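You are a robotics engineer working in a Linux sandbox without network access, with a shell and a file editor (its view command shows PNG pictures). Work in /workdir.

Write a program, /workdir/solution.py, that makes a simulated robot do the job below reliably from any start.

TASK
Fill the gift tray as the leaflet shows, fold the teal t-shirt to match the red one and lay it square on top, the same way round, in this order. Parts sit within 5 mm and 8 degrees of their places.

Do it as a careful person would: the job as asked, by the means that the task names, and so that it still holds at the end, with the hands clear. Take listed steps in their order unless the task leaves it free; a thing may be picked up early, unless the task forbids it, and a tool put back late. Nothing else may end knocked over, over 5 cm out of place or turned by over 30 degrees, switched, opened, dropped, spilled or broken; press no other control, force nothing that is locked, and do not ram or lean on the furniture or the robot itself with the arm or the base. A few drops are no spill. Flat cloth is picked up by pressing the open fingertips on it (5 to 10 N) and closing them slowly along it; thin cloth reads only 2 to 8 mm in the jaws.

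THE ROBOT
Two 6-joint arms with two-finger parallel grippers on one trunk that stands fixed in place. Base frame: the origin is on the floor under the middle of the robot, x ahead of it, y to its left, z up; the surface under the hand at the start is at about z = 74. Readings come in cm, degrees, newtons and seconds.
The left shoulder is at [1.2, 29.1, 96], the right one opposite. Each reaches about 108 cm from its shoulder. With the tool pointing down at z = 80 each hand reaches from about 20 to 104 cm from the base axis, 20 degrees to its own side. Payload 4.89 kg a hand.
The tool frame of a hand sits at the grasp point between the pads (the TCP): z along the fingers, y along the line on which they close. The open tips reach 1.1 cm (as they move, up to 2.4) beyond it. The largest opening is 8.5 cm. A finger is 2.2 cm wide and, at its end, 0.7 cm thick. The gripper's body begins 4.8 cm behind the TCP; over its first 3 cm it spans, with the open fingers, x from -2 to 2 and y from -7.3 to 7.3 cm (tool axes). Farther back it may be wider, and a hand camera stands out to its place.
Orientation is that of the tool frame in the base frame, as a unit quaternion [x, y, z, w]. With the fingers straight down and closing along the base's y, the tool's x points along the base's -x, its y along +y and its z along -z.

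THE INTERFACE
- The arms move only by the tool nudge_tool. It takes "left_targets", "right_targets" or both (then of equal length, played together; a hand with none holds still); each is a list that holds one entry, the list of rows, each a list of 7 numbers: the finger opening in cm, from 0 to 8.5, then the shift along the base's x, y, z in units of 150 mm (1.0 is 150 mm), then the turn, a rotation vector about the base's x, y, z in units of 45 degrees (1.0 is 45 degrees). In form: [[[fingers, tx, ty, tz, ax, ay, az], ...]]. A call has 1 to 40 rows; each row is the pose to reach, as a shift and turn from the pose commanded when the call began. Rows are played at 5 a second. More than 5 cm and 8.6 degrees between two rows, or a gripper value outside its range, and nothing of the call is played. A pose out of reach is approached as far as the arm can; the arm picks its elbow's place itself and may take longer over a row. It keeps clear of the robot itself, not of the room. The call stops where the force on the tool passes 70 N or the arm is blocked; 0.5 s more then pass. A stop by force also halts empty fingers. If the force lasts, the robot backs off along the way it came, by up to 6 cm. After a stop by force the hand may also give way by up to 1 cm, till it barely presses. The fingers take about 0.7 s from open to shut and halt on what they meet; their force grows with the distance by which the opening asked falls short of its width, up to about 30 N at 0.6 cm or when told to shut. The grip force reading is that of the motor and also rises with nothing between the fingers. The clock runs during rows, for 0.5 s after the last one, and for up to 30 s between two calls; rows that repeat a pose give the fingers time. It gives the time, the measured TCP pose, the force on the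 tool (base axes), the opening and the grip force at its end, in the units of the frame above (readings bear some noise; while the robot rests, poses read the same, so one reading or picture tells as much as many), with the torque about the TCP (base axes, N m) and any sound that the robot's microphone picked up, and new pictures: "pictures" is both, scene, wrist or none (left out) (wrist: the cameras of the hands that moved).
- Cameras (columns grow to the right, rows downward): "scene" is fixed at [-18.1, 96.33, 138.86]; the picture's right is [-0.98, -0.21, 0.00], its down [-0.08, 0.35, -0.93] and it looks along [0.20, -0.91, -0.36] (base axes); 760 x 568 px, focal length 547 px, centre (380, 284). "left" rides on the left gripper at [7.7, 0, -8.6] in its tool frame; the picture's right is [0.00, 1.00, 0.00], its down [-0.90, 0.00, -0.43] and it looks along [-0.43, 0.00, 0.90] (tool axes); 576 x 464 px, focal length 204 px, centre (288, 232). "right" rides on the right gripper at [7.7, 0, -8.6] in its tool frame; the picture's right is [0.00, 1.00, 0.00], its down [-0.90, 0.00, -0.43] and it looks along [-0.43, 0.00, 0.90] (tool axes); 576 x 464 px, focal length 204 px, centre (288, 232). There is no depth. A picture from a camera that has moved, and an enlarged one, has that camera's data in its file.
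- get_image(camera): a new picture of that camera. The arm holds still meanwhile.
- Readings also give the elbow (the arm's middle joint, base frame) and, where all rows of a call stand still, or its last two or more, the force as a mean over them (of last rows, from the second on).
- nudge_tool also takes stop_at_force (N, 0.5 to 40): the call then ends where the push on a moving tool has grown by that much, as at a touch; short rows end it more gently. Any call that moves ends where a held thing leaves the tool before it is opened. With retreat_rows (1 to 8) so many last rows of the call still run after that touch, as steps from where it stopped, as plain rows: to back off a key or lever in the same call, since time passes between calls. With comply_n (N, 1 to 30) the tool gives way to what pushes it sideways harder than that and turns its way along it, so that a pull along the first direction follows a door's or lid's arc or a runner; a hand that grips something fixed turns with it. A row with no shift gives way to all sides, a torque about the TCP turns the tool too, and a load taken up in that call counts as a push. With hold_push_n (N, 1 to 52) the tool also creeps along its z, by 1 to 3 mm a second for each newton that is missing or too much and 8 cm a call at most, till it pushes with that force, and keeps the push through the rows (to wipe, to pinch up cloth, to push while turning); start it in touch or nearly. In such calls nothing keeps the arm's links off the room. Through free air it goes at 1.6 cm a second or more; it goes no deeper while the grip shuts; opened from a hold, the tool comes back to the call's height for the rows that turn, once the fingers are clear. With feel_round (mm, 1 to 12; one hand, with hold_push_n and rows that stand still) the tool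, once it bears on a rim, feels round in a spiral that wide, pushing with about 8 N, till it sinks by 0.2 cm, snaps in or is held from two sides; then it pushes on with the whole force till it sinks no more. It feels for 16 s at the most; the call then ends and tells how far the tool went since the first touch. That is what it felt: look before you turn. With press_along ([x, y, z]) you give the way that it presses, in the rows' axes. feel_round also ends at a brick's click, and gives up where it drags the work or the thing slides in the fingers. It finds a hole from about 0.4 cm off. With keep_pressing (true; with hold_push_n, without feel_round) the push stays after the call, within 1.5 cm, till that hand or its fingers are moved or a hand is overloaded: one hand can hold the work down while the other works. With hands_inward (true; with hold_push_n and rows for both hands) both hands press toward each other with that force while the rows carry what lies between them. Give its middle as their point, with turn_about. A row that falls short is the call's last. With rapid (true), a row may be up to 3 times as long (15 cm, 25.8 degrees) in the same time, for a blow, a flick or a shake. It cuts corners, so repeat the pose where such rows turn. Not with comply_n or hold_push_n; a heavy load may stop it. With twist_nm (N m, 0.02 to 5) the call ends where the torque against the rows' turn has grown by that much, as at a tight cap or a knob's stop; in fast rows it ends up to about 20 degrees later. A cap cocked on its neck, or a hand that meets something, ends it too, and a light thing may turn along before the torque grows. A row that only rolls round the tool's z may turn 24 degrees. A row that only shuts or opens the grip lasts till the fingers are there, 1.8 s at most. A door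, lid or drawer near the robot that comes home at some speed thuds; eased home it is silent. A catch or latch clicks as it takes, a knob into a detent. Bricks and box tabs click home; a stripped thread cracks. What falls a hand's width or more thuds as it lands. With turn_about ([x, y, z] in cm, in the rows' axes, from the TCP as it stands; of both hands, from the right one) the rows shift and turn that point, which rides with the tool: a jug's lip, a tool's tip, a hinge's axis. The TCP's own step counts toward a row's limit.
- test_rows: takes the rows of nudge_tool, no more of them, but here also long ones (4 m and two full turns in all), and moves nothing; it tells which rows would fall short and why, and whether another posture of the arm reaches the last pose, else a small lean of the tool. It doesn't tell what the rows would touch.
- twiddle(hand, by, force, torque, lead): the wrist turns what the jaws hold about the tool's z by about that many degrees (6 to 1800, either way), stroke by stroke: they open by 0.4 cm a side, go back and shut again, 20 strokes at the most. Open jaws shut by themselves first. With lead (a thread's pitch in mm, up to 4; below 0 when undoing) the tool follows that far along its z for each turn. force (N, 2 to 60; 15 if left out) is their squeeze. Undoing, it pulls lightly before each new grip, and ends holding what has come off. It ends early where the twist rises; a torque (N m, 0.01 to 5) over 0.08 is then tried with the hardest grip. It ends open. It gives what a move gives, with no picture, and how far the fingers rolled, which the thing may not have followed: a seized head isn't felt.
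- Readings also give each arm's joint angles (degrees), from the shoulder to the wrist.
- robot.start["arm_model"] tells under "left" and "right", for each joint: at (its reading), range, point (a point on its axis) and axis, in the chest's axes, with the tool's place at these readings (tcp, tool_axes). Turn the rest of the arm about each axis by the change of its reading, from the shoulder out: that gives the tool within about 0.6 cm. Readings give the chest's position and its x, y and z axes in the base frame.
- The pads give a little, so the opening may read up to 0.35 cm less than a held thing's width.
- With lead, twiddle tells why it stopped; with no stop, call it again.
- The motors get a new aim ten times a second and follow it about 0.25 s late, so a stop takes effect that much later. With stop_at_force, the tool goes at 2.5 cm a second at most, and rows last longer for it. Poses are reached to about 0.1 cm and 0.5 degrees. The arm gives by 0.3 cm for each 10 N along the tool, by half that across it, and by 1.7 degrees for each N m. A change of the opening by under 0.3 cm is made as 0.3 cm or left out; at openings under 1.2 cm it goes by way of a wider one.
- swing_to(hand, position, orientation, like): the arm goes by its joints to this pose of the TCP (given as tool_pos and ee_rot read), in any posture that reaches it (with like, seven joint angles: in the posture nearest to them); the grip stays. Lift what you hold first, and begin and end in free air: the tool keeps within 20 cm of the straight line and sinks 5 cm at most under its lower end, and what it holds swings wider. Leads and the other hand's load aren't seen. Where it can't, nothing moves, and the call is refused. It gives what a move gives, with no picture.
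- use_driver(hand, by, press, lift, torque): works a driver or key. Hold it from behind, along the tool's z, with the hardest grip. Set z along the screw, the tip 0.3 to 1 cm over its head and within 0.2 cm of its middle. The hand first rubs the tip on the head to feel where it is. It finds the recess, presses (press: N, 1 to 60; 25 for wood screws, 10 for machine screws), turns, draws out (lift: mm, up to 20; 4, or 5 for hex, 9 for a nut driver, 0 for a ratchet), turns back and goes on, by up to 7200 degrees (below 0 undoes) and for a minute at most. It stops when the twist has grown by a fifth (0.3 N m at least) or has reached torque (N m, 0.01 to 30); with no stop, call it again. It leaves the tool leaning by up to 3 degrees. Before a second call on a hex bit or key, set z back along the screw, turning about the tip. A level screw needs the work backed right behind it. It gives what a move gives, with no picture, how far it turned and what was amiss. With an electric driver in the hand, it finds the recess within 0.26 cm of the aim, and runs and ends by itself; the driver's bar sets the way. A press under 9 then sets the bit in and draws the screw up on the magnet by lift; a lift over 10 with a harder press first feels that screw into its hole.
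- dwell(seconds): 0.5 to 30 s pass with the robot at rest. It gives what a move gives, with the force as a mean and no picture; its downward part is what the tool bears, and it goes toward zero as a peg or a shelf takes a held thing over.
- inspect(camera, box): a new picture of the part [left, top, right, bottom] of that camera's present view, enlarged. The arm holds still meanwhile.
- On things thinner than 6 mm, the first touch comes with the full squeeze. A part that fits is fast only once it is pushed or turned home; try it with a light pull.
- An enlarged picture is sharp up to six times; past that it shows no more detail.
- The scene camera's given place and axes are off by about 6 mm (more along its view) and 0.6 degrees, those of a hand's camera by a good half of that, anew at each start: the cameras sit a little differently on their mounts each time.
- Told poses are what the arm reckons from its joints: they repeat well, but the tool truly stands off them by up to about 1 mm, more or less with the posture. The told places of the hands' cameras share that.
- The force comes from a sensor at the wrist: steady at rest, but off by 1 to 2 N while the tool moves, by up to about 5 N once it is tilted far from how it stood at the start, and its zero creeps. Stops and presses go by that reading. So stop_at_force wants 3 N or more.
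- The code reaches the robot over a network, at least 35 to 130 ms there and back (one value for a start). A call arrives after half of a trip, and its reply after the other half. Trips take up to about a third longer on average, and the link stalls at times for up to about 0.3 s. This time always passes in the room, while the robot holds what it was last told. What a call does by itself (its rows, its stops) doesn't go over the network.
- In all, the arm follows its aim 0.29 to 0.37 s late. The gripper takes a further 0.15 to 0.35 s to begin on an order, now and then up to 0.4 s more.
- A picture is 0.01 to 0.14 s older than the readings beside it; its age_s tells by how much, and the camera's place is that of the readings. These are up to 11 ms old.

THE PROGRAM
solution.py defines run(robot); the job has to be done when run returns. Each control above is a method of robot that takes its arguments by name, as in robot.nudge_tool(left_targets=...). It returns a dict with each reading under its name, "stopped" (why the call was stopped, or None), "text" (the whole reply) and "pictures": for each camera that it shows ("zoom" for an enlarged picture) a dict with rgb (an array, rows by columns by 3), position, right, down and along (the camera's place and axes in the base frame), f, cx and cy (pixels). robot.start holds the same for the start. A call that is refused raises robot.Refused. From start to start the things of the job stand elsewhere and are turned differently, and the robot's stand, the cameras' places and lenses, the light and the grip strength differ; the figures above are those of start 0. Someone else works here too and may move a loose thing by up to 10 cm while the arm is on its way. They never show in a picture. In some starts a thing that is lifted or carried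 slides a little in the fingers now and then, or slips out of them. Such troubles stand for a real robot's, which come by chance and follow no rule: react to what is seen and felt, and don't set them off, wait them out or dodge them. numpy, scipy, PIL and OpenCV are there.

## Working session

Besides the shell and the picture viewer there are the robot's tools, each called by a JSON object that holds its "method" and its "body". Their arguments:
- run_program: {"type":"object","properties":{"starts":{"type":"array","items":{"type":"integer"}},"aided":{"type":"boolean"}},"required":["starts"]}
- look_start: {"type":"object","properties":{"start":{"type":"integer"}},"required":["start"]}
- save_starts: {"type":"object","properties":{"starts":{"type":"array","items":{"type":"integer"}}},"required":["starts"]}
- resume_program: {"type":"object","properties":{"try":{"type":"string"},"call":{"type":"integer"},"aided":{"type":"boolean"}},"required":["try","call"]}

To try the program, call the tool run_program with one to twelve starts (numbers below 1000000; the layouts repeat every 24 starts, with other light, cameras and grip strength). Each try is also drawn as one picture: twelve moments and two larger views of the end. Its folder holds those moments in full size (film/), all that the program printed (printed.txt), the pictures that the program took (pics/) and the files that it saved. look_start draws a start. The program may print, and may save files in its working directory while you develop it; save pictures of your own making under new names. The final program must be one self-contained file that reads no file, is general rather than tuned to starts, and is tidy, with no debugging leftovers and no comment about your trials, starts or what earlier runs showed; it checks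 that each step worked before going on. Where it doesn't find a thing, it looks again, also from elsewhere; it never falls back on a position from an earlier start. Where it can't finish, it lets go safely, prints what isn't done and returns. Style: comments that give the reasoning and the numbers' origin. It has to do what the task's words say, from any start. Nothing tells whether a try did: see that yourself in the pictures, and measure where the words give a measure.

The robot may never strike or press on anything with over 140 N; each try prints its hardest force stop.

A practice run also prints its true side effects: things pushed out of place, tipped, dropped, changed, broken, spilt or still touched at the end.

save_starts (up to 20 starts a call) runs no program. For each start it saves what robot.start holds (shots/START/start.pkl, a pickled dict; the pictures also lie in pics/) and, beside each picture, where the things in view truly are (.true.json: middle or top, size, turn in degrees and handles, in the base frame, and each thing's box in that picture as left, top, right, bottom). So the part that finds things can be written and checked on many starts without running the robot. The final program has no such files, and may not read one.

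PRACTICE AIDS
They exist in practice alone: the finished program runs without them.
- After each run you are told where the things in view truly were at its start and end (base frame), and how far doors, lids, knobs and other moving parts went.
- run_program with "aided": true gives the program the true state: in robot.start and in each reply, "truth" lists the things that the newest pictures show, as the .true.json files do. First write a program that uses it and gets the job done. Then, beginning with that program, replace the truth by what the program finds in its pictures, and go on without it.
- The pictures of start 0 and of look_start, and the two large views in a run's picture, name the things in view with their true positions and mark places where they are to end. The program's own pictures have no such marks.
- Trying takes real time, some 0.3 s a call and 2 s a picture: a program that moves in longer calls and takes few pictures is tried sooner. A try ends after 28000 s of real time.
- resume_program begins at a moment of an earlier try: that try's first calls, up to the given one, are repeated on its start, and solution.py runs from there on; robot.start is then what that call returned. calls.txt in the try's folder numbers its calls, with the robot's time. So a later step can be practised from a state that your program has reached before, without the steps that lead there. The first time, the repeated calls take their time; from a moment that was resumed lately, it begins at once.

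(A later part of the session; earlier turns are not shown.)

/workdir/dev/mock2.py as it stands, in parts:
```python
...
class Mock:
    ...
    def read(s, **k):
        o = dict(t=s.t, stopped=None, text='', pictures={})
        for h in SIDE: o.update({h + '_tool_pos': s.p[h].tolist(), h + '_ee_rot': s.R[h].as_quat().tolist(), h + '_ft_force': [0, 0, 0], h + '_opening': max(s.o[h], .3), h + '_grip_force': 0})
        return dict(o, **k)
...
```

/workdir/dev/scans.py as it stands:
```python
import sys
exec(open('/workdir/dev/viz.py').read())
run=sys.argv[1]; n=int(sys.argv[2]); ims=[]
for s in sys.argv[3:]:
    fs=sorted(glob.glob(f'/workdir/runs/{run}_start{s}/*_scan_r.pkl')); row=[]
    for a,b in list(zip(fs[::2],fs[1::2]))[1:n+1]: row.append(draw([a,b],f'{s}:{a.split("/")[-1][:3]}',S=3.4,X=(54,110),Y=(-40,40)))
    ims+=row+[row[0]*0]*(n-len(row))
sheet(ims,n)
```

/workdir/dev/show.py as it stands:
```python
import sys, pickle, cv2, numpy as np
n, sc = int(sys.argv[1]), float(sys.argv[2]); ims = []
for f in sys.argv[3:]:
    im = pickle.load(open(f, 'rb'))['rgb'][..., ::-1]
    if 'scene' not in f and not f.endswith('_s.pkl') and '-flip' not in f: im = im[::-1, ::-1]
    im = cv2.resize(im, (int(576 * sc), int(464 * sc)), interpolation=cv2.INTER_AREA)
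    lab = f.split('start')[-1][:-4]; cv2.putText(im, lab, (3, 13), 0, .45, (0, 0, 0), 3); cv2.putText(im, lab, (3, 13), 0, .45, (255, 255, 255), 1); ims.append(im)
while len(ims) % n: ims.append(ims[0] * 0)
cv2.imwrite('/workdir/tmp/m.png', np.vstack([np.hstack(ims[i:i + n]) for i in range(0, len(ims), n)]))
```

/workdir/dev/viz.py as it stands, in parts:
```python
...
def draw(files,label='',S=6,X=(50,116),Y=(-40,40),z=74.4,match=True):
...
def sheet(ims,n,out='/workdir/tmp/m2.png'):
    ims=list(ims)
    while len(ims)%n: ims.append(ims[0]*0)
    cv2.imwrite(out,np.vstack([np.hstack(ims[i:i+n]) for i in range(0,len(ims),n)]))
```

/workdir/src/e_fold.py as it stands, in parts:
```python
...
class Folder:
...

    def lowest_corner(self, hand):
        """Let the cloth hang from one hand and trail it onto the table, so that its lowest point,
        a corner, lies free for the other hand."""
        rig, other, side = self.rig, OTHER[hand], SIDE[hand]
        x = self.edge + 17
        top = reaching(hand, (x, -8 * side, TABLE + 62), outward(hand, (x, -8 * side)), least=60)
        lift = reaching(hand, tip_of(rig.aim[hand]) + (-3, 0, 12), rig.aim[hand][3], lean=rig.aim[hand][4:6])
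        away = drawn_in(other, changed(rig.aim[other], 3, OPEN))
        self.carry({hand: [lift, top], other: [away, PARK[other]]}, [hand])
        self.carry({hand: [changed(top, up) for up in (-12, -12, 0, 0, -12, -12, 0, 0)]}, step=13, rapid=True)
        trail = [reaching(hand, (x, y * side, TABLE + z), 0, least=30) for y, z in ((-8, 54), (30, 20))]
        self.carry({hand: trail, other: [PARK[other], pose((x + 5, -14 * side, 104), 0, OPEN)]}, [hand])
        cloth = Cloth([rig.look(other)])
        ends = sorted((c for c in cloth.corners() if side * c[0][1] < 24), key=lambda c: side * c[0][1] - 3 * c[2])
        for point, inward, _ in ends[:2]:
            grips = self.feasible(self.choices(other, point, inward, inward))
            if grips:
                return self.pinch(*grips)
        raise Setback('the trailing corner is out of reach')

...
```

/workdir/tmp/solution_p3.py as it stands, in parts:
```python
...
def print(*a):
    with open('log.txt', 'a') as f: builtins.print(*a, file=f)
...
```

```bash
cd /workdir; R=runs/021_start19; cut -c1-200 $R/log.txt | grep -v "pic\|test"; python3 dev/show.py 3 0.9 $R/*lifted*.pkl $R/*placed_[lr].pkl $R/*tray_rz.pkl
```

```text
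#1 t323.5 r4 withdraw<run<run<<module> | l [66.0, 36.0, 106.0] F[-0.4, 0.0, -0.2] o8.52 g0.0 
#2 t326.1 r7 withdraw<run<run<<module> | r [66.0, -36.0, 106.0] F[-0.1, 0.9, -0.3] o8.52 g0.0 
PAIR left 63.0 30 [(44, 0, 60), (40, 1, 46), (24, 1, 10), (15, 1, 0), (-10, 1, 0), (-16, 1, 0), (-20, 1, 0), (-24, 1, 0), (-28, 1, 0), (-32, 1, 0)]
PAIR left 63.0 40 [(44, 0, 60), (40, 1, 46), (24, 1, 10), (15, 1, 0), (-10, 1, 0), (-16, 1, 0), (-20, 1, 0), (-24, 1, 0), (-28, 1, 0), (-32, 1, 0)]
PAIR left 68.0 30 [(44, 0, 60), (40, 0, 60), (24, 1, 20), (15, 1, 5), (-10, 1, 0), (-16, 1, 0), (-20, 1, 0), (-24, 1, 0), (-28, 1, 0), (-32, 1, 0)]
PAIR left 68.0 40 [(44, 0, 60), (40, 0, 60), (24, 1, 20), (15, 1, 5), (-10, 1, 0), (-16, 1, 0), (-20, 1, 0), (-24, 1, 0), (-28, 1, 0), (-32, 1, 0)]
PAIR right 63.0 30 [(44, 1, 0), (40, 1, 0), (24, 1, 0), (15, 1, 0), (-10, 1, 0), (-16, 1, 0), (-20, 1, 4), (-24, 1, 10), (-28, 1, 18), (-32, 1, 24)]
PAIR right 63.0 40 [(44, 1, 0), (40, 1, 0), (24, 1, 0), (15, 1, 0), (-10, 1, 0), (-16, 1, 0), (-20, 1, 4), (-24, 1, 10), (-28, 1, 18), (-32, 1, 24)]
PAIR right 68.0 30 [(44, 1, 0), (40, 1, 0), (24, 1, 0), (15, 1, 0), (-10, 1, 0), (-16, 1, 8), (-20, 1, 14), (-24, 1, 20), (-28, 1, 26), (-32, 1, 34)]
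PAIR right 68.0 40 [(44, 1, 0), (40, 1, 0), (24, 1, 0), (15, 1, 0), (-10, 1, 0), (-16, 1, 8), (-20, 1, 14), (-24, 1, 20), (-28, 1, 26), (-32, 1, 34)]
#83 t334.6 r39 scan<scan<put_in_tray<run | l [66.0, 35.9, 106.0] F[-0.3, -0.3, -0.7] o8.52 g0.0 | r [76.8, -3.0, 108.2] F[-0.1, 0.3, -0.7] o8.52 g0.0 
#85 t336.7 r42 scan<scan<put_in_tray<run | l [66.0, 36.0, 106.0] F[0.2, -0.8, -0.2] o8.52 g0.0 | r [80.6, -10.0, 111.0] F[0.4, -0.3, 0.3] o8.52 g0.1 
SCAN area 370.125 [([[66.6, -1.5, 75.0], [74.4, 1.1, 75.0], [65.1, 7.1, 76.0], [73.7, 6.1, 75.5]], [71.0, -3.2, 74.2], 0.25, 78.1)]
parcel [69.62  6.98 91.09] [22.5  17.63] 0.9333006741853707
#87 t339.2 r46 insert_view<refit_tray<follow_tray | r [69.5, -21.7, 98.0] F[0.5, 0.3, 0.0] o8.52 g0.1 
     fit_insert -> (array([ 75.09, -21.63,   0.46]), array([ 0.39, -0.04, -0.11,  0.07, -0.4 , -0.18]), np.float64(0.6612903225806451))
#90 t342.0 r52 slide_tray<put_in_tray<run | r [75.0, -9.1, 82.5] F[0.1, 0.6, 0.3] o1.76 g0.2 
#91 t344.1 r55 slide_tray<put_in_tray<run<run | r [75.0, -9.2, 79.2] F[0.2, 0.0, 0.6] o1.76 g0.1 
#92 t345.6 r58 slide_tray<put_in_tray<run<run | r [75.0, -9.2, 79.2] F[0.0, 0.2, 0.1] o0.28 g40.5 
#93 t351.3 r79 slide_tray<put_in_tray<run<run | r [57.7, -26.4, 79.2] F[0.6, -1.6, 0.0] o0.32 g40.4 
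#94 t352.9 r81 slide_tray<put_in_tray<run<run | r [57.7, -26.3, 79.2] F[0.4, 0.1, -0.3] o1.8 g0.1 
#95 t354.0 r83 slide_tray<put_in_tray<run<run | r [57.6, -26.3, 85.2] F[0.6, 0.1, -0.5] o1.8 g0.1 
#96 t357.5 r86 insert_view<refit_tray<follow_tray | r [78.2, -39.4, 98.0] F[0.2, 0.7, -0.5] o1.8 g0.1 
     fit_insert -> (array([ 70.03, -26.32,  90.11]), array([ 0.39, -0.04, -0.11,  0.07, -0.4 , -0.18]), np.float64(0.6774193548387096))
#100 t362.3 r102 pinch<put_in_tray<run<run | l [75.7, 16.8, 76.7] F[0.0, -0.9, 9.8] o4.6 g2.4 | r [62.1, 16.7, 76.8] F[0.1, 0.7, 7.3] o4.52 g1.5 
#101 t364.7 r134 pinch<put_in_tray<run | l [75.8, 14.9, 77.0] F[0.0, 4.0, 14.6] o0.68 g44.8 | r [62.1, 14.5, 77.1] F[0.1, -0.9, 9.1] o0.92 g9.0 
#102 t366.1 r151 put_in_tray<run<run | l [75.6, 11.8, 83.4] F[-0.3, -0.2, -0.9] o0.64 g45.4 | r [62.1, 11.5, 83.0] F[1.4, 0.8, -1.2] o0.64 g37.1 
#103 t367.8 r166 put_in_tray<run<run | l [75.8, 5.0, 89.4] F[0.0, 0.2, -0.3] o0.64 g45.0 | r [62.2, 4.7, 89.1] F[1.3, 1.3, -0.6] o0.64 g36.9 
#104 t369.1 r177 put_in_tray<run<run | l [75.9, -3.0, 91.4] F[-0.2, 0.7, -0.5] o0.64 g44.5 | r [62.3, -3.2, 91.1] F[1.0, 1.1, -0.4] o0.64 g37.1 
#106 t370.5 r190 put_in_tray<run<run | l [75.9, -10.7, 90.4] F[-0.4, 0.7, -0.7] o0.64 g45.2 | r [62.4, -10.9, 90.1] F[1.5, 1.6, -0.4] o0.64 g37.0 
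#108 t372.8 r215 put_in_tray<run<run | l [76.1, -17.1, 87.5] F[0.0, 0.5, -0.3] o0.64 g44.5 | r [62.5, -17.2, 87.1] F[1.1, 1.4, -0.4] o0.64 g37.7 
#110 t374.1 r234 put_in_tray<run<run | l [76.0, -22.4, 83.9] F[-1.0, 0.5, -0.4] o0.64 g45.0 | r [62.5, -22.7, 83.6] F[1.2, 1.7, -0.3] o0.64 g37.5 
#112 t375.5 r251 put_in_tray<run<run | l [75.8, -27.2, 80.8] F[-1.3, 1.6, 0.1] o0.64 g45.1 | r [62.6, -27.7, 80.6] F[2.2, 2.6, 0.8] o0.64 g37.2 
#116 t378.2 r281 release<put_in_tray<run<run | l [75.6, -30.1, 88.7] F[-0.6, 0.9, -1.8] o3.04 g0.1 | r [62.6, -30.9, 88.5] F[1.3, 0.9, -0.4] o3.04 g0.0 
#117 t382.4 r285 withdraw<put_in_tray<run<run | l [66.0, 36.0, 106.0] F[0.0, -0.4, -0.6] o8.52 g0.1 
#118 t384.3 r288 withdraw<put_in_tray<run<run | r [66.1, -36.0, 106.0] F[-0.2, 0.3, -0.5] o8.52 g0.0 
#119 t386.9 r289 look_in_tray<run<run<<module> | r [75.7, -20.9, 103.1] F[0.0, 0.2, -0.4] o8.52 g0.0 
in tray [ 0.77 -0.27] 2.653638839898875 [23.08 18.73] 0.9239200407886526 59.5625
#122 t389.6 r294 insert_view<refit_tray<follow_tray | r [77.8, -39.6, 98.0] F[0.6, 0.9, 0.0] o8.52 g0.0 
     fit_insert -> (array([ 70.02, -26.32,  90.16]), array([ 0.39, -0.04, -0.11,  0.07, -0.4 , -0.18]), np.float64(0.6612903225806451))
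#125 t394.5 r300 slide_tray<run<run | r [57.6, -26.2, 82.4] F[0.1, 0.5, -0.2] o1.8 g0.1 
#126 t396.6 r302 slide_tray<run<run<<module> | r [57.6, -26.2, 79.2] F[0.0, 0.2, 0.1] o1.8 g0.2 
#127 t398.3 r308 slide_tray<run<run<<module> | r [57.6, -26.2, 79.2] F[1.5, 0.4, 0.9] o0.28 g40.3 
#128 t404.6 r344 slide_tray<run<run<<module> | r [83.4, -40.3, 79.2] F[-1.7, 4.6, 4.7] o0.32 g40.5 
#129 t407.0 r348 slide_tray<run<run<<module> | r [83.4, -40.3, 79.2] F[0.4, 0.6, 0.1] o1.8 g0.1 
#130 t408.1 r350 slide_tray<run<run<<module> | r [83.5, -40.4, 85.1] F[0.3, 0.5, -0.5] o1.8 g0.1 
#131 t410.4 r352 insert_view<refit_tray<follow_tray | r [77.9, -52.9, 98.0] F[0.7, 0.8, -0.7] o1.8 g0.1 
     fit_insert -> (array([ 83.19, -52.59,  -0.71]), array([ 0.39, -0.04, -0.11,  0.07, -0.4 , -0.18]), np.float64(0.5967741935483871))
#134 t413.1 r357 look_in_tray<run<run<<module> | r [91.3, -52.3, 103.0] F[-0.1, 0.6, 0.0] o8.52 g0.0 
in tray [ 0.87 -0.03] 0.9073087594790304 [22.66 18.65] 0.9262997923659348 60.75
#137 t414.8 r360 withdraw<run<run<<module> | l [66.0, 36.0, 106.0] F[-0.3, 0.3, 0.2] o8.52 g0.1 
#138 t417.4 r362 withdraw<run<run<<module> | r [66.0, -36.0, 106.0] F[0.8, -0.2, 0.2] o8.52 g0.1 
real 361.82009053230286
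```

View /workdir/tmp/m.png

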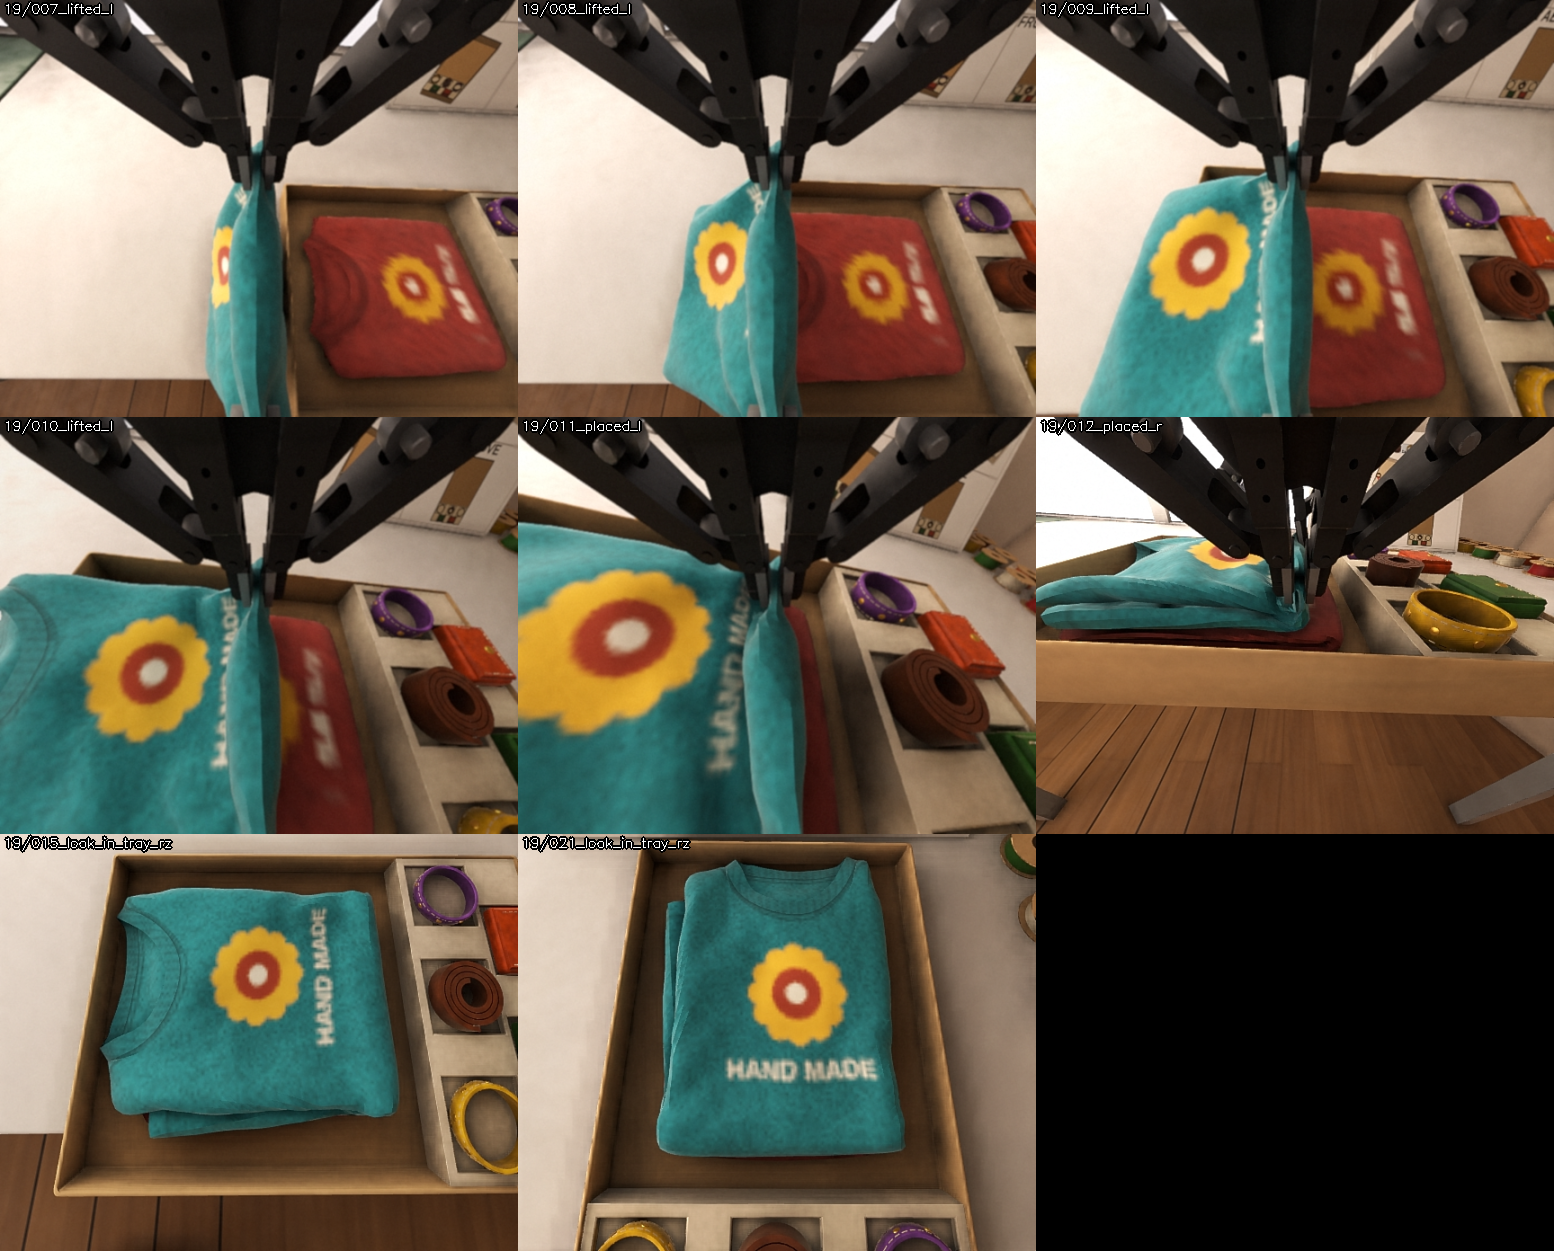

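```bash
cd /workdir; for s in 12 13 14 15 16 17 18 19 20 21 22 23; do echo "== $s"; grep -h "^SIDE\|^near_fold\|^gap\|^print\|^plain gap\|^far \|^strip\|^the \|^a move\|HEAP" runs/018_start$s/log.txt | python3 -c "
import sys,re
out=''
for l in sys.stdin:
    l=l.strip()
    if l.startswith('SIDE'): out+='\n  fit'+l.split()[1]+' '+(re.findall(r\"'(left|right)'\",l) or ['-'])[0][0]
    elif l.startswith('gap'): out+=' gap'+l.split()[1]+' t'+re.search(r\"'tilt': (\S+),\",l)[1]+' e'+re.search(r\"'extra': (\S+),\",l)[1]
    elif l.startswith('plain gap'): out+=' plain%.0f'%float(l.split()[2])
    elif l.startswith('print'): out+=' p'+l.split()[1]
    elif l.startswith('near_fold'): out+=' '+re.sub(r'(\.\d)\d+',r'\1',re.sub(r' +',' ',l[l.index('flat')+10:]))+' flat'+l.split('flat')[1].split()[0]
    elif l.startswith('far tip'): pass
    else: out+=' |'+re.sub(r' +',' ',l)[:42]
print(out)"; done
```

```text
== 12

  fit33 - |HEAP 0 [ 88.84 -24.5 ] plain45
  fit37 - plain47
  fit41 - plain51
  fit70 r gap36.5 t9 e-0.5 p4 [7.8 7.5] 5.8 0.1 flat0.51
  fit48 r gap30.5 t9 e1.5 p2826 [4.7 7.5] 0.2 1.5 flat0.69
  fit67 r gap32.7 t2 e-0.5 p0 [6.6 8.5] 0.1 0.0 flat0.77 |far 17.6 [('left', array([81.5, 20.2]), -9 |strip [69.33 1.59 88.71] [43.08 17.74] 0.9 |the cloth slipped out
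  fit37 - plain42
  fit80 r gap36.2 t2 e-0.5 p3222 [10.6 5.2] 1.0 10.8 flat0.43
  fit41 - plain46
  fit42 r
== 13

  fit34 - |HEAP 1 [ 90.57 -12.36] plain42
  fit36 - plain43
  fit49 l gap37.6 t9 e1.5 p372  6.6 12.6] 1.6 46.7 flat0.2
  fit19 - plain46
  fit50 r |a move was cut short
  fit32 - plain51
  fit78 r gap36.8 t2 e1.5 p2997 [8.3 7.8] 0.2 17.7 flat0.75
  fit72 r gap33.9 t9 e-0.5 p0 [7.8 9.5] 0.1 0.0 flat0.76 |far 17.6 [('left', array([83.56, 21.61]),  |strip [70.95 2.78 89.72] [44.38 18.05] 0.9
== 14

  fit33 - |HEAP 2 [91.78 -9.28] plain39
  fit50 r gap34.9 t2 e1.5 p0 [ 25.3 -27.5] 74.0 0.0 flat0.48
  fit45 r gap35.7 t9 e-0.5 p766 [ 15.0 -25.0] 75.9 19.1 flat0.24
  fit23 - |the cloth slipped out
  fit31 - plain48
  fit41 - plain47
  fit61 - plain49
  fit61 r gap29.1 t2 e1.5 p2  35.5 -44.6] 63.3 0.0 flat0.4
  fit41 - plain36
  fit39 - plain49
  fit36 -
== 15

  fit32 - |HEAP 3 [ 90.61 -33.3 ] plain30
  fit53 - plain47
  fit48 r gap48.3 t9 e1.5
  fit71 l gap34.1 t9 e1.5 p0 [5.2 8.6] 0.6 0.0 flat0.67
  fit66 l gap35.4 t2 e-0.5 p2397  1.0 10.8] 1.3 0.0 flat0.8
  fit76 l gap35.6 t2 e-0.5 p0 [ 8.8 11.4] 0.2 0.0 flat0.71 |the far side is out of reach
  fit76 - plain43
  fit50 l gap35.7 t2 e1.5 p0 [10.9 -2.1] 2.5 0.0 flat0.42
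  fit39 l gap45.6 t9 e-0.5
  fit60 l gap35.0 t9 e1.5 p8 [ 34.6 -48.5] 59.8 0.0 flat0.42
  fit42 - plain32
  fit41 -
== 16

  fit31 - |HEAP 4 [ 91.84 -15. ] |the cloth slipped out
  fit31 - plain49
  fit62 l gap34.4 t9 e1.5 p0 [9.9 1.0] 10.4 0.0 flat0.32
  fit32 l gap27.3 t9 e-0.5
  fit51 r gap25.7 t9 e-0.5
  fit41 - plain49
  fit42 l gap33.6 t9 e-0.5 p14 12.1 2.4] 3.7 0.0 flat0.4
  fit38 - plain50
  fit63 l gap31.8 t2 e1.5 p2 8.4 3.6] 0.6 0.0 flat0.4
  fit37 - plain46
  fit41 - plain50
  fit66 l gap35.4 t2 e-0.5 p2667 [5.8 8.2] 7.3 25.9 flat0.46
  fit43 l gap31.7 t2 e1.5 p0 [6.9 7. ] 0.2 0.0 flat0.66 |far 17.6 [('left', array([89.6 , 11.65]),  |strip [ 69.85 2.56 -88.6 ] [42.49 19.13] 0
== 17

  fit33 - |HEAP 5 [ 85.36 -20.5 ] |a move was cut short
  fit22 - plain43
  fit55 l gap35.7 t9 e1.5 p0 [9.5 4.2] 0.5 0.0 flat0.36
  fit36 l gap27.1 t2 e-0.5
  fit55 - plain49
  fit69 l gap34.9 t2 e1.5 p0 [7.7 5.3 ] 0.4 0.0 flat0.57
  fit53 l gap32.9 t9 e-0.5 p2498 6.3 9.4] 0.2 4.6 flat0.7
  fit70 l gap36.1 t2 e-0.5 p39 [-1.8 12.6] 1.2 0.0 flat0.59
  fit56 l gap32.7 t2 e-0.5 p2391 [6.5 8.3] 0.3 4.0 flat0.52
  fit49 - plain45
  fit50 - plain45
  fit51 - plain46
  fit78 r
== 18

  fit30 - |HEAP 0 [ 90.62 -12. ] |a move was cut short
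  fit24 - plain43
  fit46 l gap32.8 t9 e-0.5 p2520 [3.8 9.9] 0.3 0.0 flat0.75
  fit70 l gap36.3 t2 e1.5 p14 [8.1 9.3] 0.2 0.0 flat0.88 |far 17.6 [('left', array([95.04, 9.65]), - |strip [ 74.1 0.38 -87.93] [43.8 17.45] 0.9
== 19

  fit30 - |HEAP 1 [83.82 -7.31] plain39
  fit51 r gap36.7 t9 e-0.5 p0 [ 8.4 11.6] 0.5 0.3 flat0.79 |far 17.6 [('left', array([84.89, 23. ]), - |strip [69.21 4.17 90.41] [43.45 17.27] 0.9
== 20

  fit35 - |HEAP 2 [ 96.54 -14.95] plain36
  fit62 r gap35.4 t9 e-0.5 p0 [8.6 1.7] 2.2 0.1 flat0.46
  fit44 r gap35.4 t2 e-0.5 p1455 [9.2 5.9] 0.9 16.1 flat0.54
  fit54 r gap35.5 t9 e-0.5 p3 [8.4 7.6] 0.4 0.2 flat0.53
  fit50 r gap33.8 t2 e1.5 p1781 [7.3 3.0] 0.1 0.0 flat0.52
  fit52 - plain40
  fit38 - plain39
  fit47 r gap41.7 t2 e-0.5
  fit40 - plain42
  fit37 - plain44
  fit41 - plain37
  fit42 - plain37
  fit39 -
== 21

  fit31 - |HEAP 3 [ 89.09 -27.86] plain51
  fit67 l gap34.8 t2 e1.5 p2662 [9.8 5.6] 0.8 3.9 flat0.46
  fit43 l gap37.0 t2 e1.5 p8 [10.0 8.3] 0.3 0.0 flat0.81 |far 19.8 [('left', array([92.61, 6.71]), - |strip [ 72.68 -1.57 -84.41] [44.05 20.34] 
== 22

  fit35 - |HEAP 4 [ 91.04 -22.76] |a move was cut short
  fit26 - plain50
  fit60 r gap34.6 t9 e-0.5 p0 [7.3 9.0] 0.6 0.0 flat0.55 |far 17.6 [('left', array([81.73, 24.33]),  |strip [69.34 5.91 87.05] [42.48 17.93] 0.9
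== 23

  fit31 - |HEAP 5 [ 93.12 -15.48] plain49
  fit71 r gap32.8 t2 e1.5 p32 [8.5 9.0] 4.7 0.0 flat0.42
  fit42 - plain51
  fit72 r gap34.2 t2 e1.5 p3357 [6.1 6.9] 0.6 3.5 flat0.58
  fit57 r gap31.9 t2 e-0.5 p0 [7.3 7.5] 0.3 0.2 flat0.56 |far 17.6 [('left', array([83.97, 18.1 ]),  |strip [75.66 1.87 90.14] [41.63 20.73] 0.8
```

```bash
cd /workdir && cat dev/viz.py dev/after.py; python3 dev/scans.py 018 8 12 13 15 16 17 20 2>&1 | tail -3
```

```text
import pickle,glob,time,sys
exec(''.join(open('/workdir/src/'+f).read() for f in ('a_base.py','b_tray.py','d_shirt.py')))
np.set_printoptions(precision=1,suppress=True,linewidth=200)
def load(f):
    p=pickle.load(open(f,'rb')); m=p.get('mount'); return View(p,np.zeros(6) if m is None else m)
def draw(files,label='',S=6,X=(50,116),Y=(-40,40),z=74.4,match=True):
    V=[load(f) for f in files]; G=at_height(np.stack(np.meshgrid(np.arange(X[1],X[0],-1/S),np.arange(Y[1],Y[0],-1/S),indexing='ij'),-1),z)
    ims=np.array([v.sample(v.rgb,G) for v in V]); ok=np.array([v.sample(v.mask('teal')*255,G)>127 for v in V])*1000+(ims.sum(-1)>120)*100-np.arange(len(V))[:,None,None]
    im=np.take_along_axis(ims,ok.argmax(0)[None,...,None],0)[0][...,::-1].copy()
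    im=np.clip(im*(200/np.percentile(im,80)),0,255).astype(np.uint8)
    px=lambda p:(int((Y[1]-p[1])*S),int((X[1]-p[0])*S))
    if match:
      try:
        c=Cloth(V); fr,fit=c.match(); label+=f' a{c.area:.0f} m{fit.sum():.0f} pr{c.print.sum()*CELL**2:.0f}'
        for p,w in zip(placed(PATTERN,fr),fit): cv2.circle(im,px(p),1,(0,0,255) if w>.5 else (60,60,60),-1)
        for p,d,q in c.corners(): cv2.circle(im,px(p),5,(255,0,255),1); cv2.putText(im,f'{q*9.9:.0f}',px(p-2.5*unit(d)),0,.4,(160,0,160),1)
      except GiveUp: pass
    for t in V[0].picture.get('truth') or []:
        if t['name']=='teal t-shirt':
            for n,p in zip('ABSTN',t['own_corners']+[t['neck']]): cv2.putText(im,n,px(p),0,.45,(0,255,255),1)
    cv2.putText(im,label,(3,13),0,.45,(0,0,0),3); cv2.putText(im,label,(3,13),0,.45,(255,255,255),1); return im
def sheet(ims,n,out='/workdir/tmp/m2.png'):
    ims=list(ims)
    while len(ims)%n: ims.append(ims[0]*0)
    cv2.imwrite(out,np.vstack([np.hstack(ims[i:i+n]) for i in range(0,len(ims),n)]))
import sys,re
exec(open('/workdir/dev/viz.py').read())
# scans that follow a side lay
run=sys.argv[1]; ims=[]
for s in sys.argv[2:]:
    L=open(f'/workdir/runs/{run}_start{s}/log.txt').read().split('\n'); want=None; opt=re.search(r"'tilt': (\d+), 'fling': (\d)", '\n'.join(L))
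    fs=[]
    for l in L:
        if l.startswith('gap'): want=l[4:8]; fs=[]
        if want and '_scan_r' in l:
            fs.append(f'/workdir/runs/{run}_start{s}/'+l.split()[-1]+'.pkl')
            if len(fs)==2: ims.append(draw(fs,f'{s}:{fs[0].split("/")[-1][:3]} t{opt[1]} f{opt[2]} g{want}',S=6,X=(56,110),Y=(-30,34),match=False)); want=None
sheet(ims,5)
```

View /workdir/tmp/m2.png

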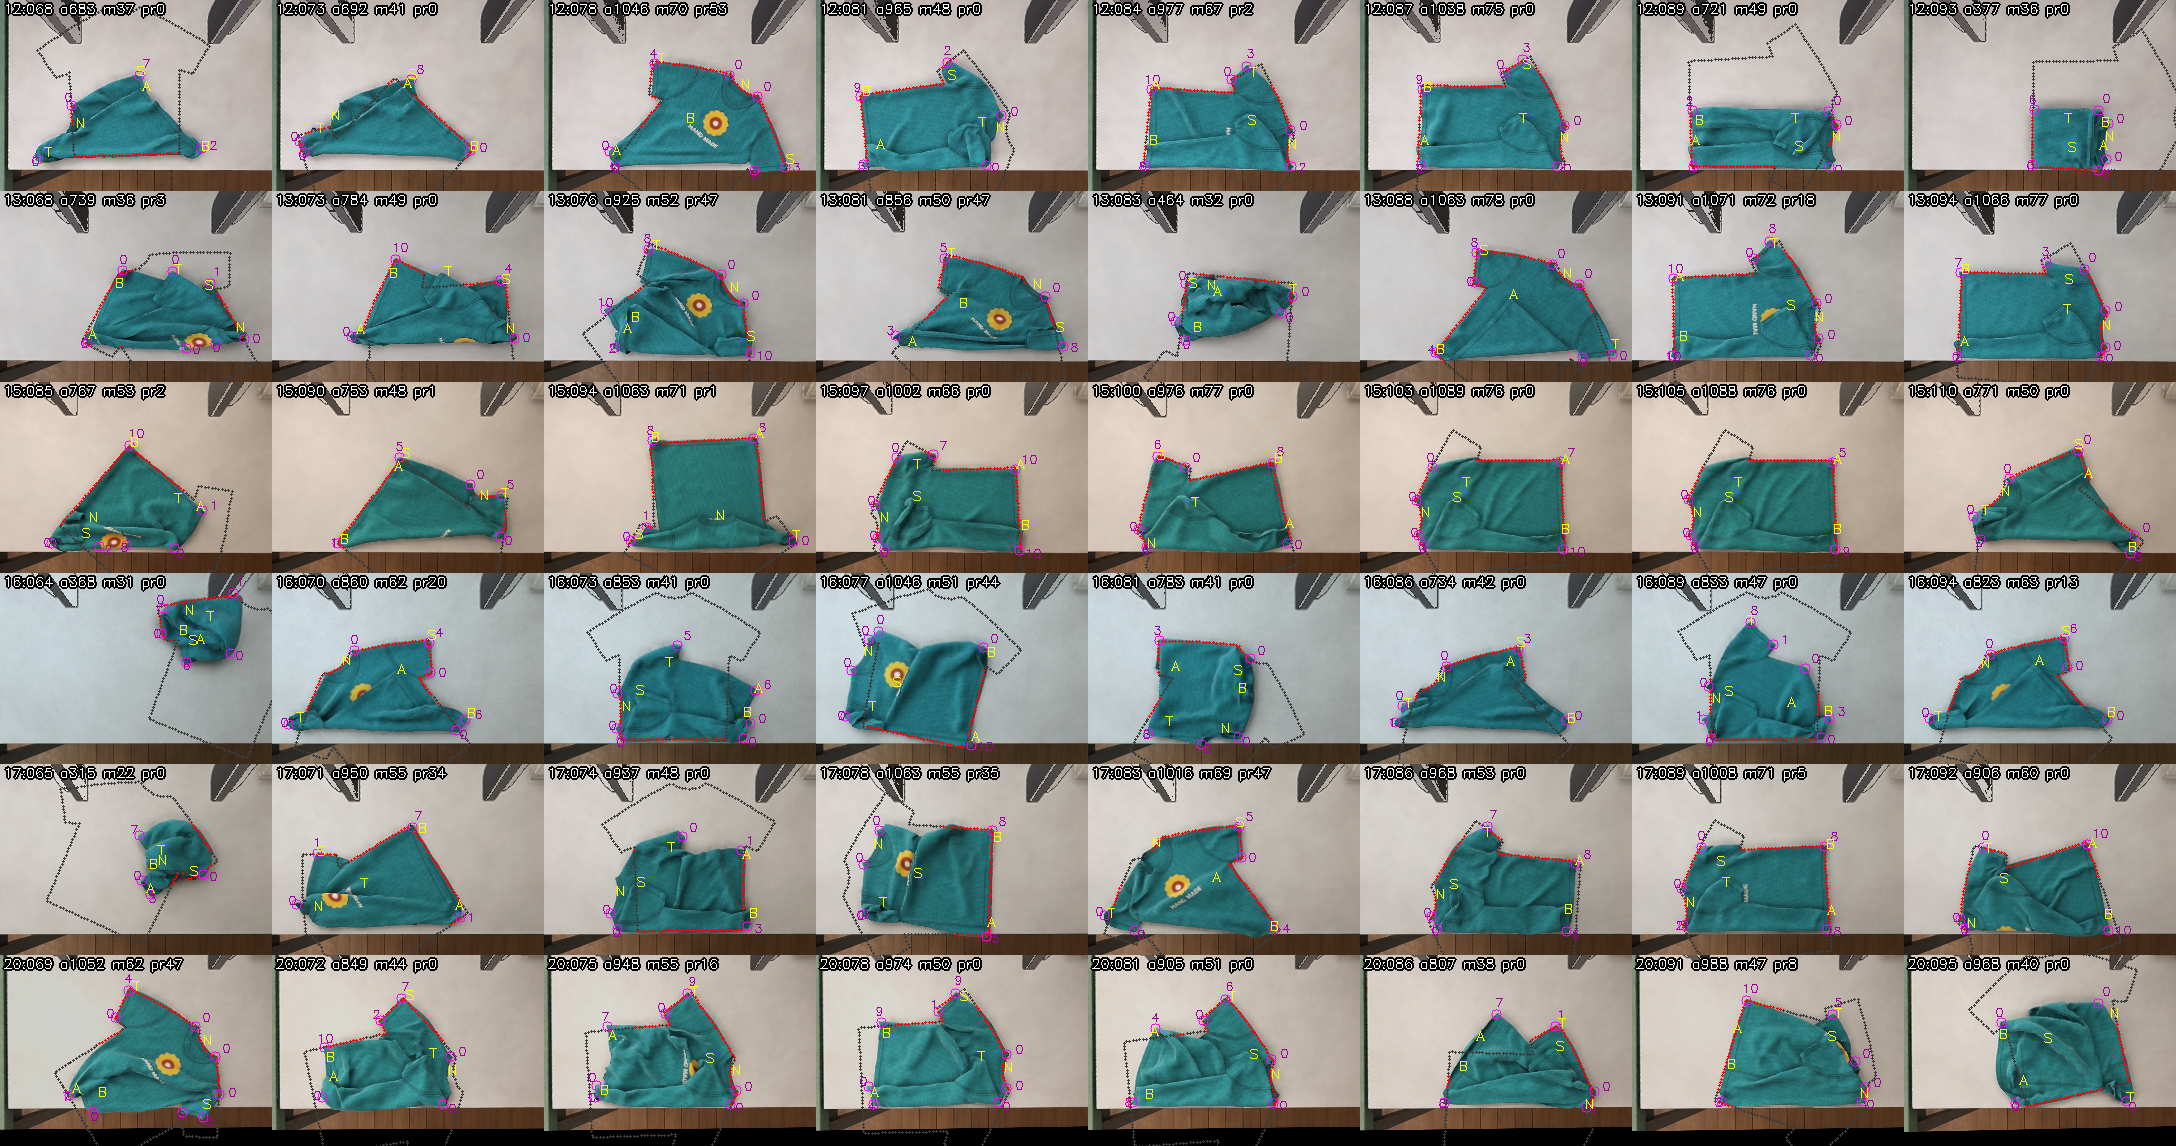

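```bash
cd /workdir && cat > dev/trail.py <<'E'
import sys,re
exec(open('/workdir/dev/viz.py').read())
run=sys.argv[1]; ims=[]; N=int(sys.argv[2])
for s in sys.argv[3:]:
    L=open(f'/workdir/runs/{run}_start{s}/log.txt').read().split('\n')
    for i,l in enumerate(L):
        if 'pic' in l and 'lowest_corner' in l:
            f=f'/workdir/runs/{run}_start{s}/'+l.split()[-1]+'.pkl'; h='r' if f.endswith('_r.pkl') else 'l'
            nxt=[x for x in L[i+1:i+9]]
            pin=[x for x in nxt if x.split(' ')[3:4] and x.split(' ')[3].startswith('pinch<lowest')]
            gap=[x for x in nxt if x.startswith('plain gap')]
            sd=1 if h=='r' else -1
            X=(62,98); Y=(-24,34) if sd>0 else (-34,24); S=4.6
            im=draw([f],f'{s}:{f.split("/")[-1][:3]} '+(gap[0][10:14] if gap else '-'),S=S,X=X,Y=Y,match=False)
            if len(pin)>1:
                p=eval(re.search(r'\[.*?\]',pin[1])[0]); cv2.circle(im,(int((Y[1]-p[1])*S),int((X[1]-p[0])*S)),4,(0,0,255),1)
                cv2.putText(im,re.search(r' o\S+',pin[1])[0],(3,28),0,.4,(0,0,200),1)
            ims.append(im)
sheet(ims[:N],7)
E
python3 dev/trail.py 018 56 12 13 14 16 17 20 21 22 23
```

```text
(no output)
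```

View /workdir/tmp/m2.png

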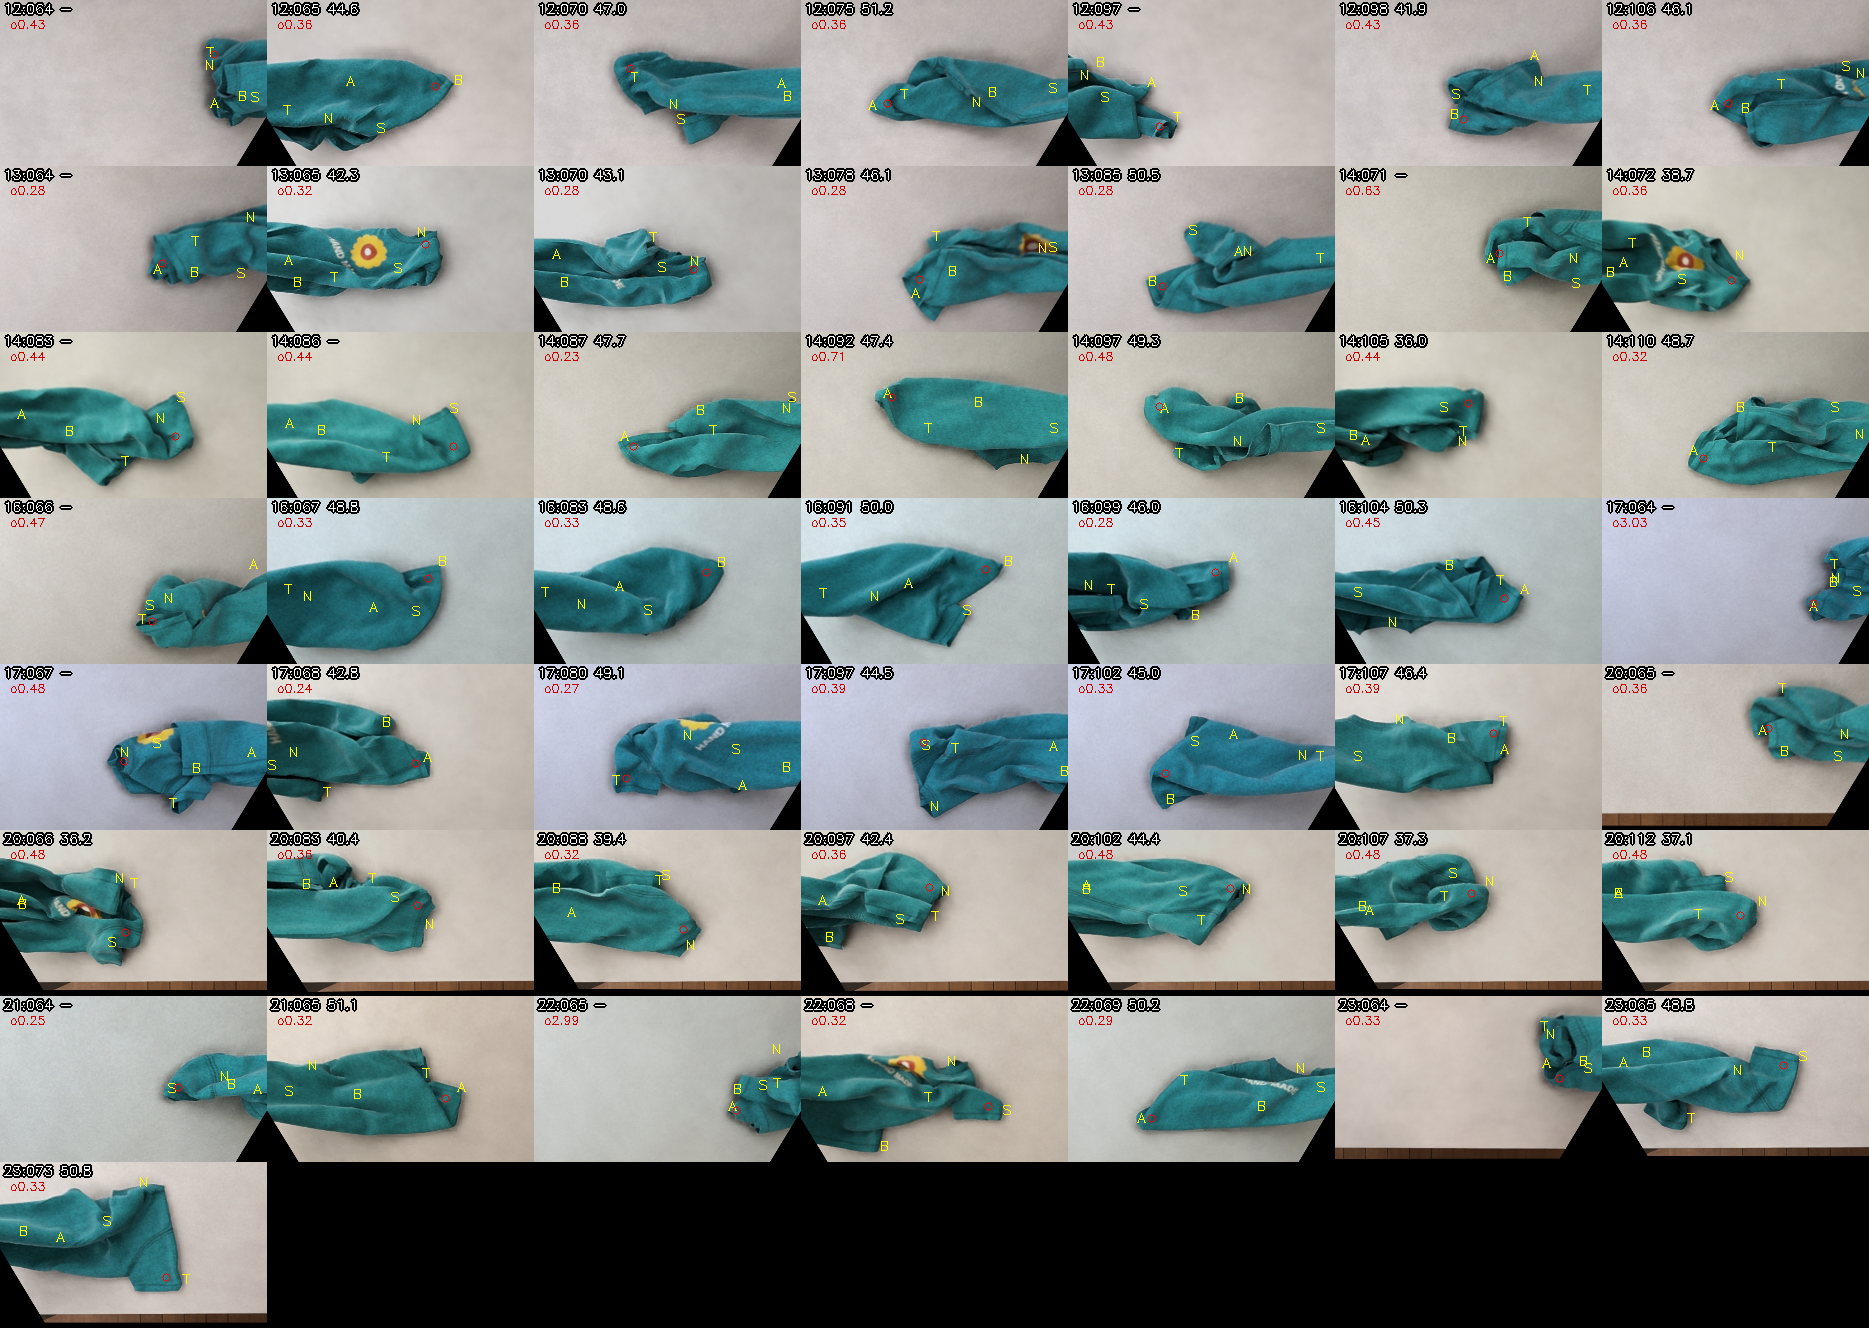

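```bash
cd /workdir && cat > dev/after.py <<'E'
import sys,re
exec(open('/workdir/dev/viz.py').read())
# each side lay: the scan before (with the grips) and the scan after
run=sys.argv[1]; ims=[]; S=4.4; X=(56,108); Y=(-30,32)
for s in sys.argv[2:]:
    L=open(f'/workdir/runs/{run}_start{s}/log.txt').read().split('\n'); want=None; fs=[]; grips=[]
    for l in L:
        if l.startswith('SIDE'): grips=[[float(v) for v in m.split(',')] for m in re.findall(r"'(?:left|right)', array\(\[(.*?)\]\)",l)]
        if l.startswith('gap'): want=l[4:8]+' '+' '.join(re.findall(r"'(?:tilt|extra|shake)': ([-\d.]+)",l)); before=fs[-2:]; n=len(fs)
        if l.startswith('plain gap'): want=None
        if l.startswith('print') and want: want+=' UP' if int(l.split()[1])>100 else ' dn'
        if '_scan_r' in l:
            fs.append(f'/workdir/runs/{run}_start{s}/'+l.split()[-1]+'.pkl')
            if want and len(fs)==n+2:
                if want[-2:] in('UP','dn'):
                    a=draw(before,f'{s}:{before[0].split("/")[-1][:3]}',S=S,X=X,Y=Y,match=False)
                    for p in grips: cv2.circle(a,(int((Y[1]-p[1])*S),int((X[1]-p[0])*S)),4,(0,0,255),2)
                    ims+=[a,draw(fs[-2:],f'-> g{want}',S=S,X=X,Y=Y,match=False)]
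                want=None
sheet(ims,8)
E
python3 dev/after.py 018 12 13 15 16 17 18 19 21 22 23
```

```text
(no output)
```

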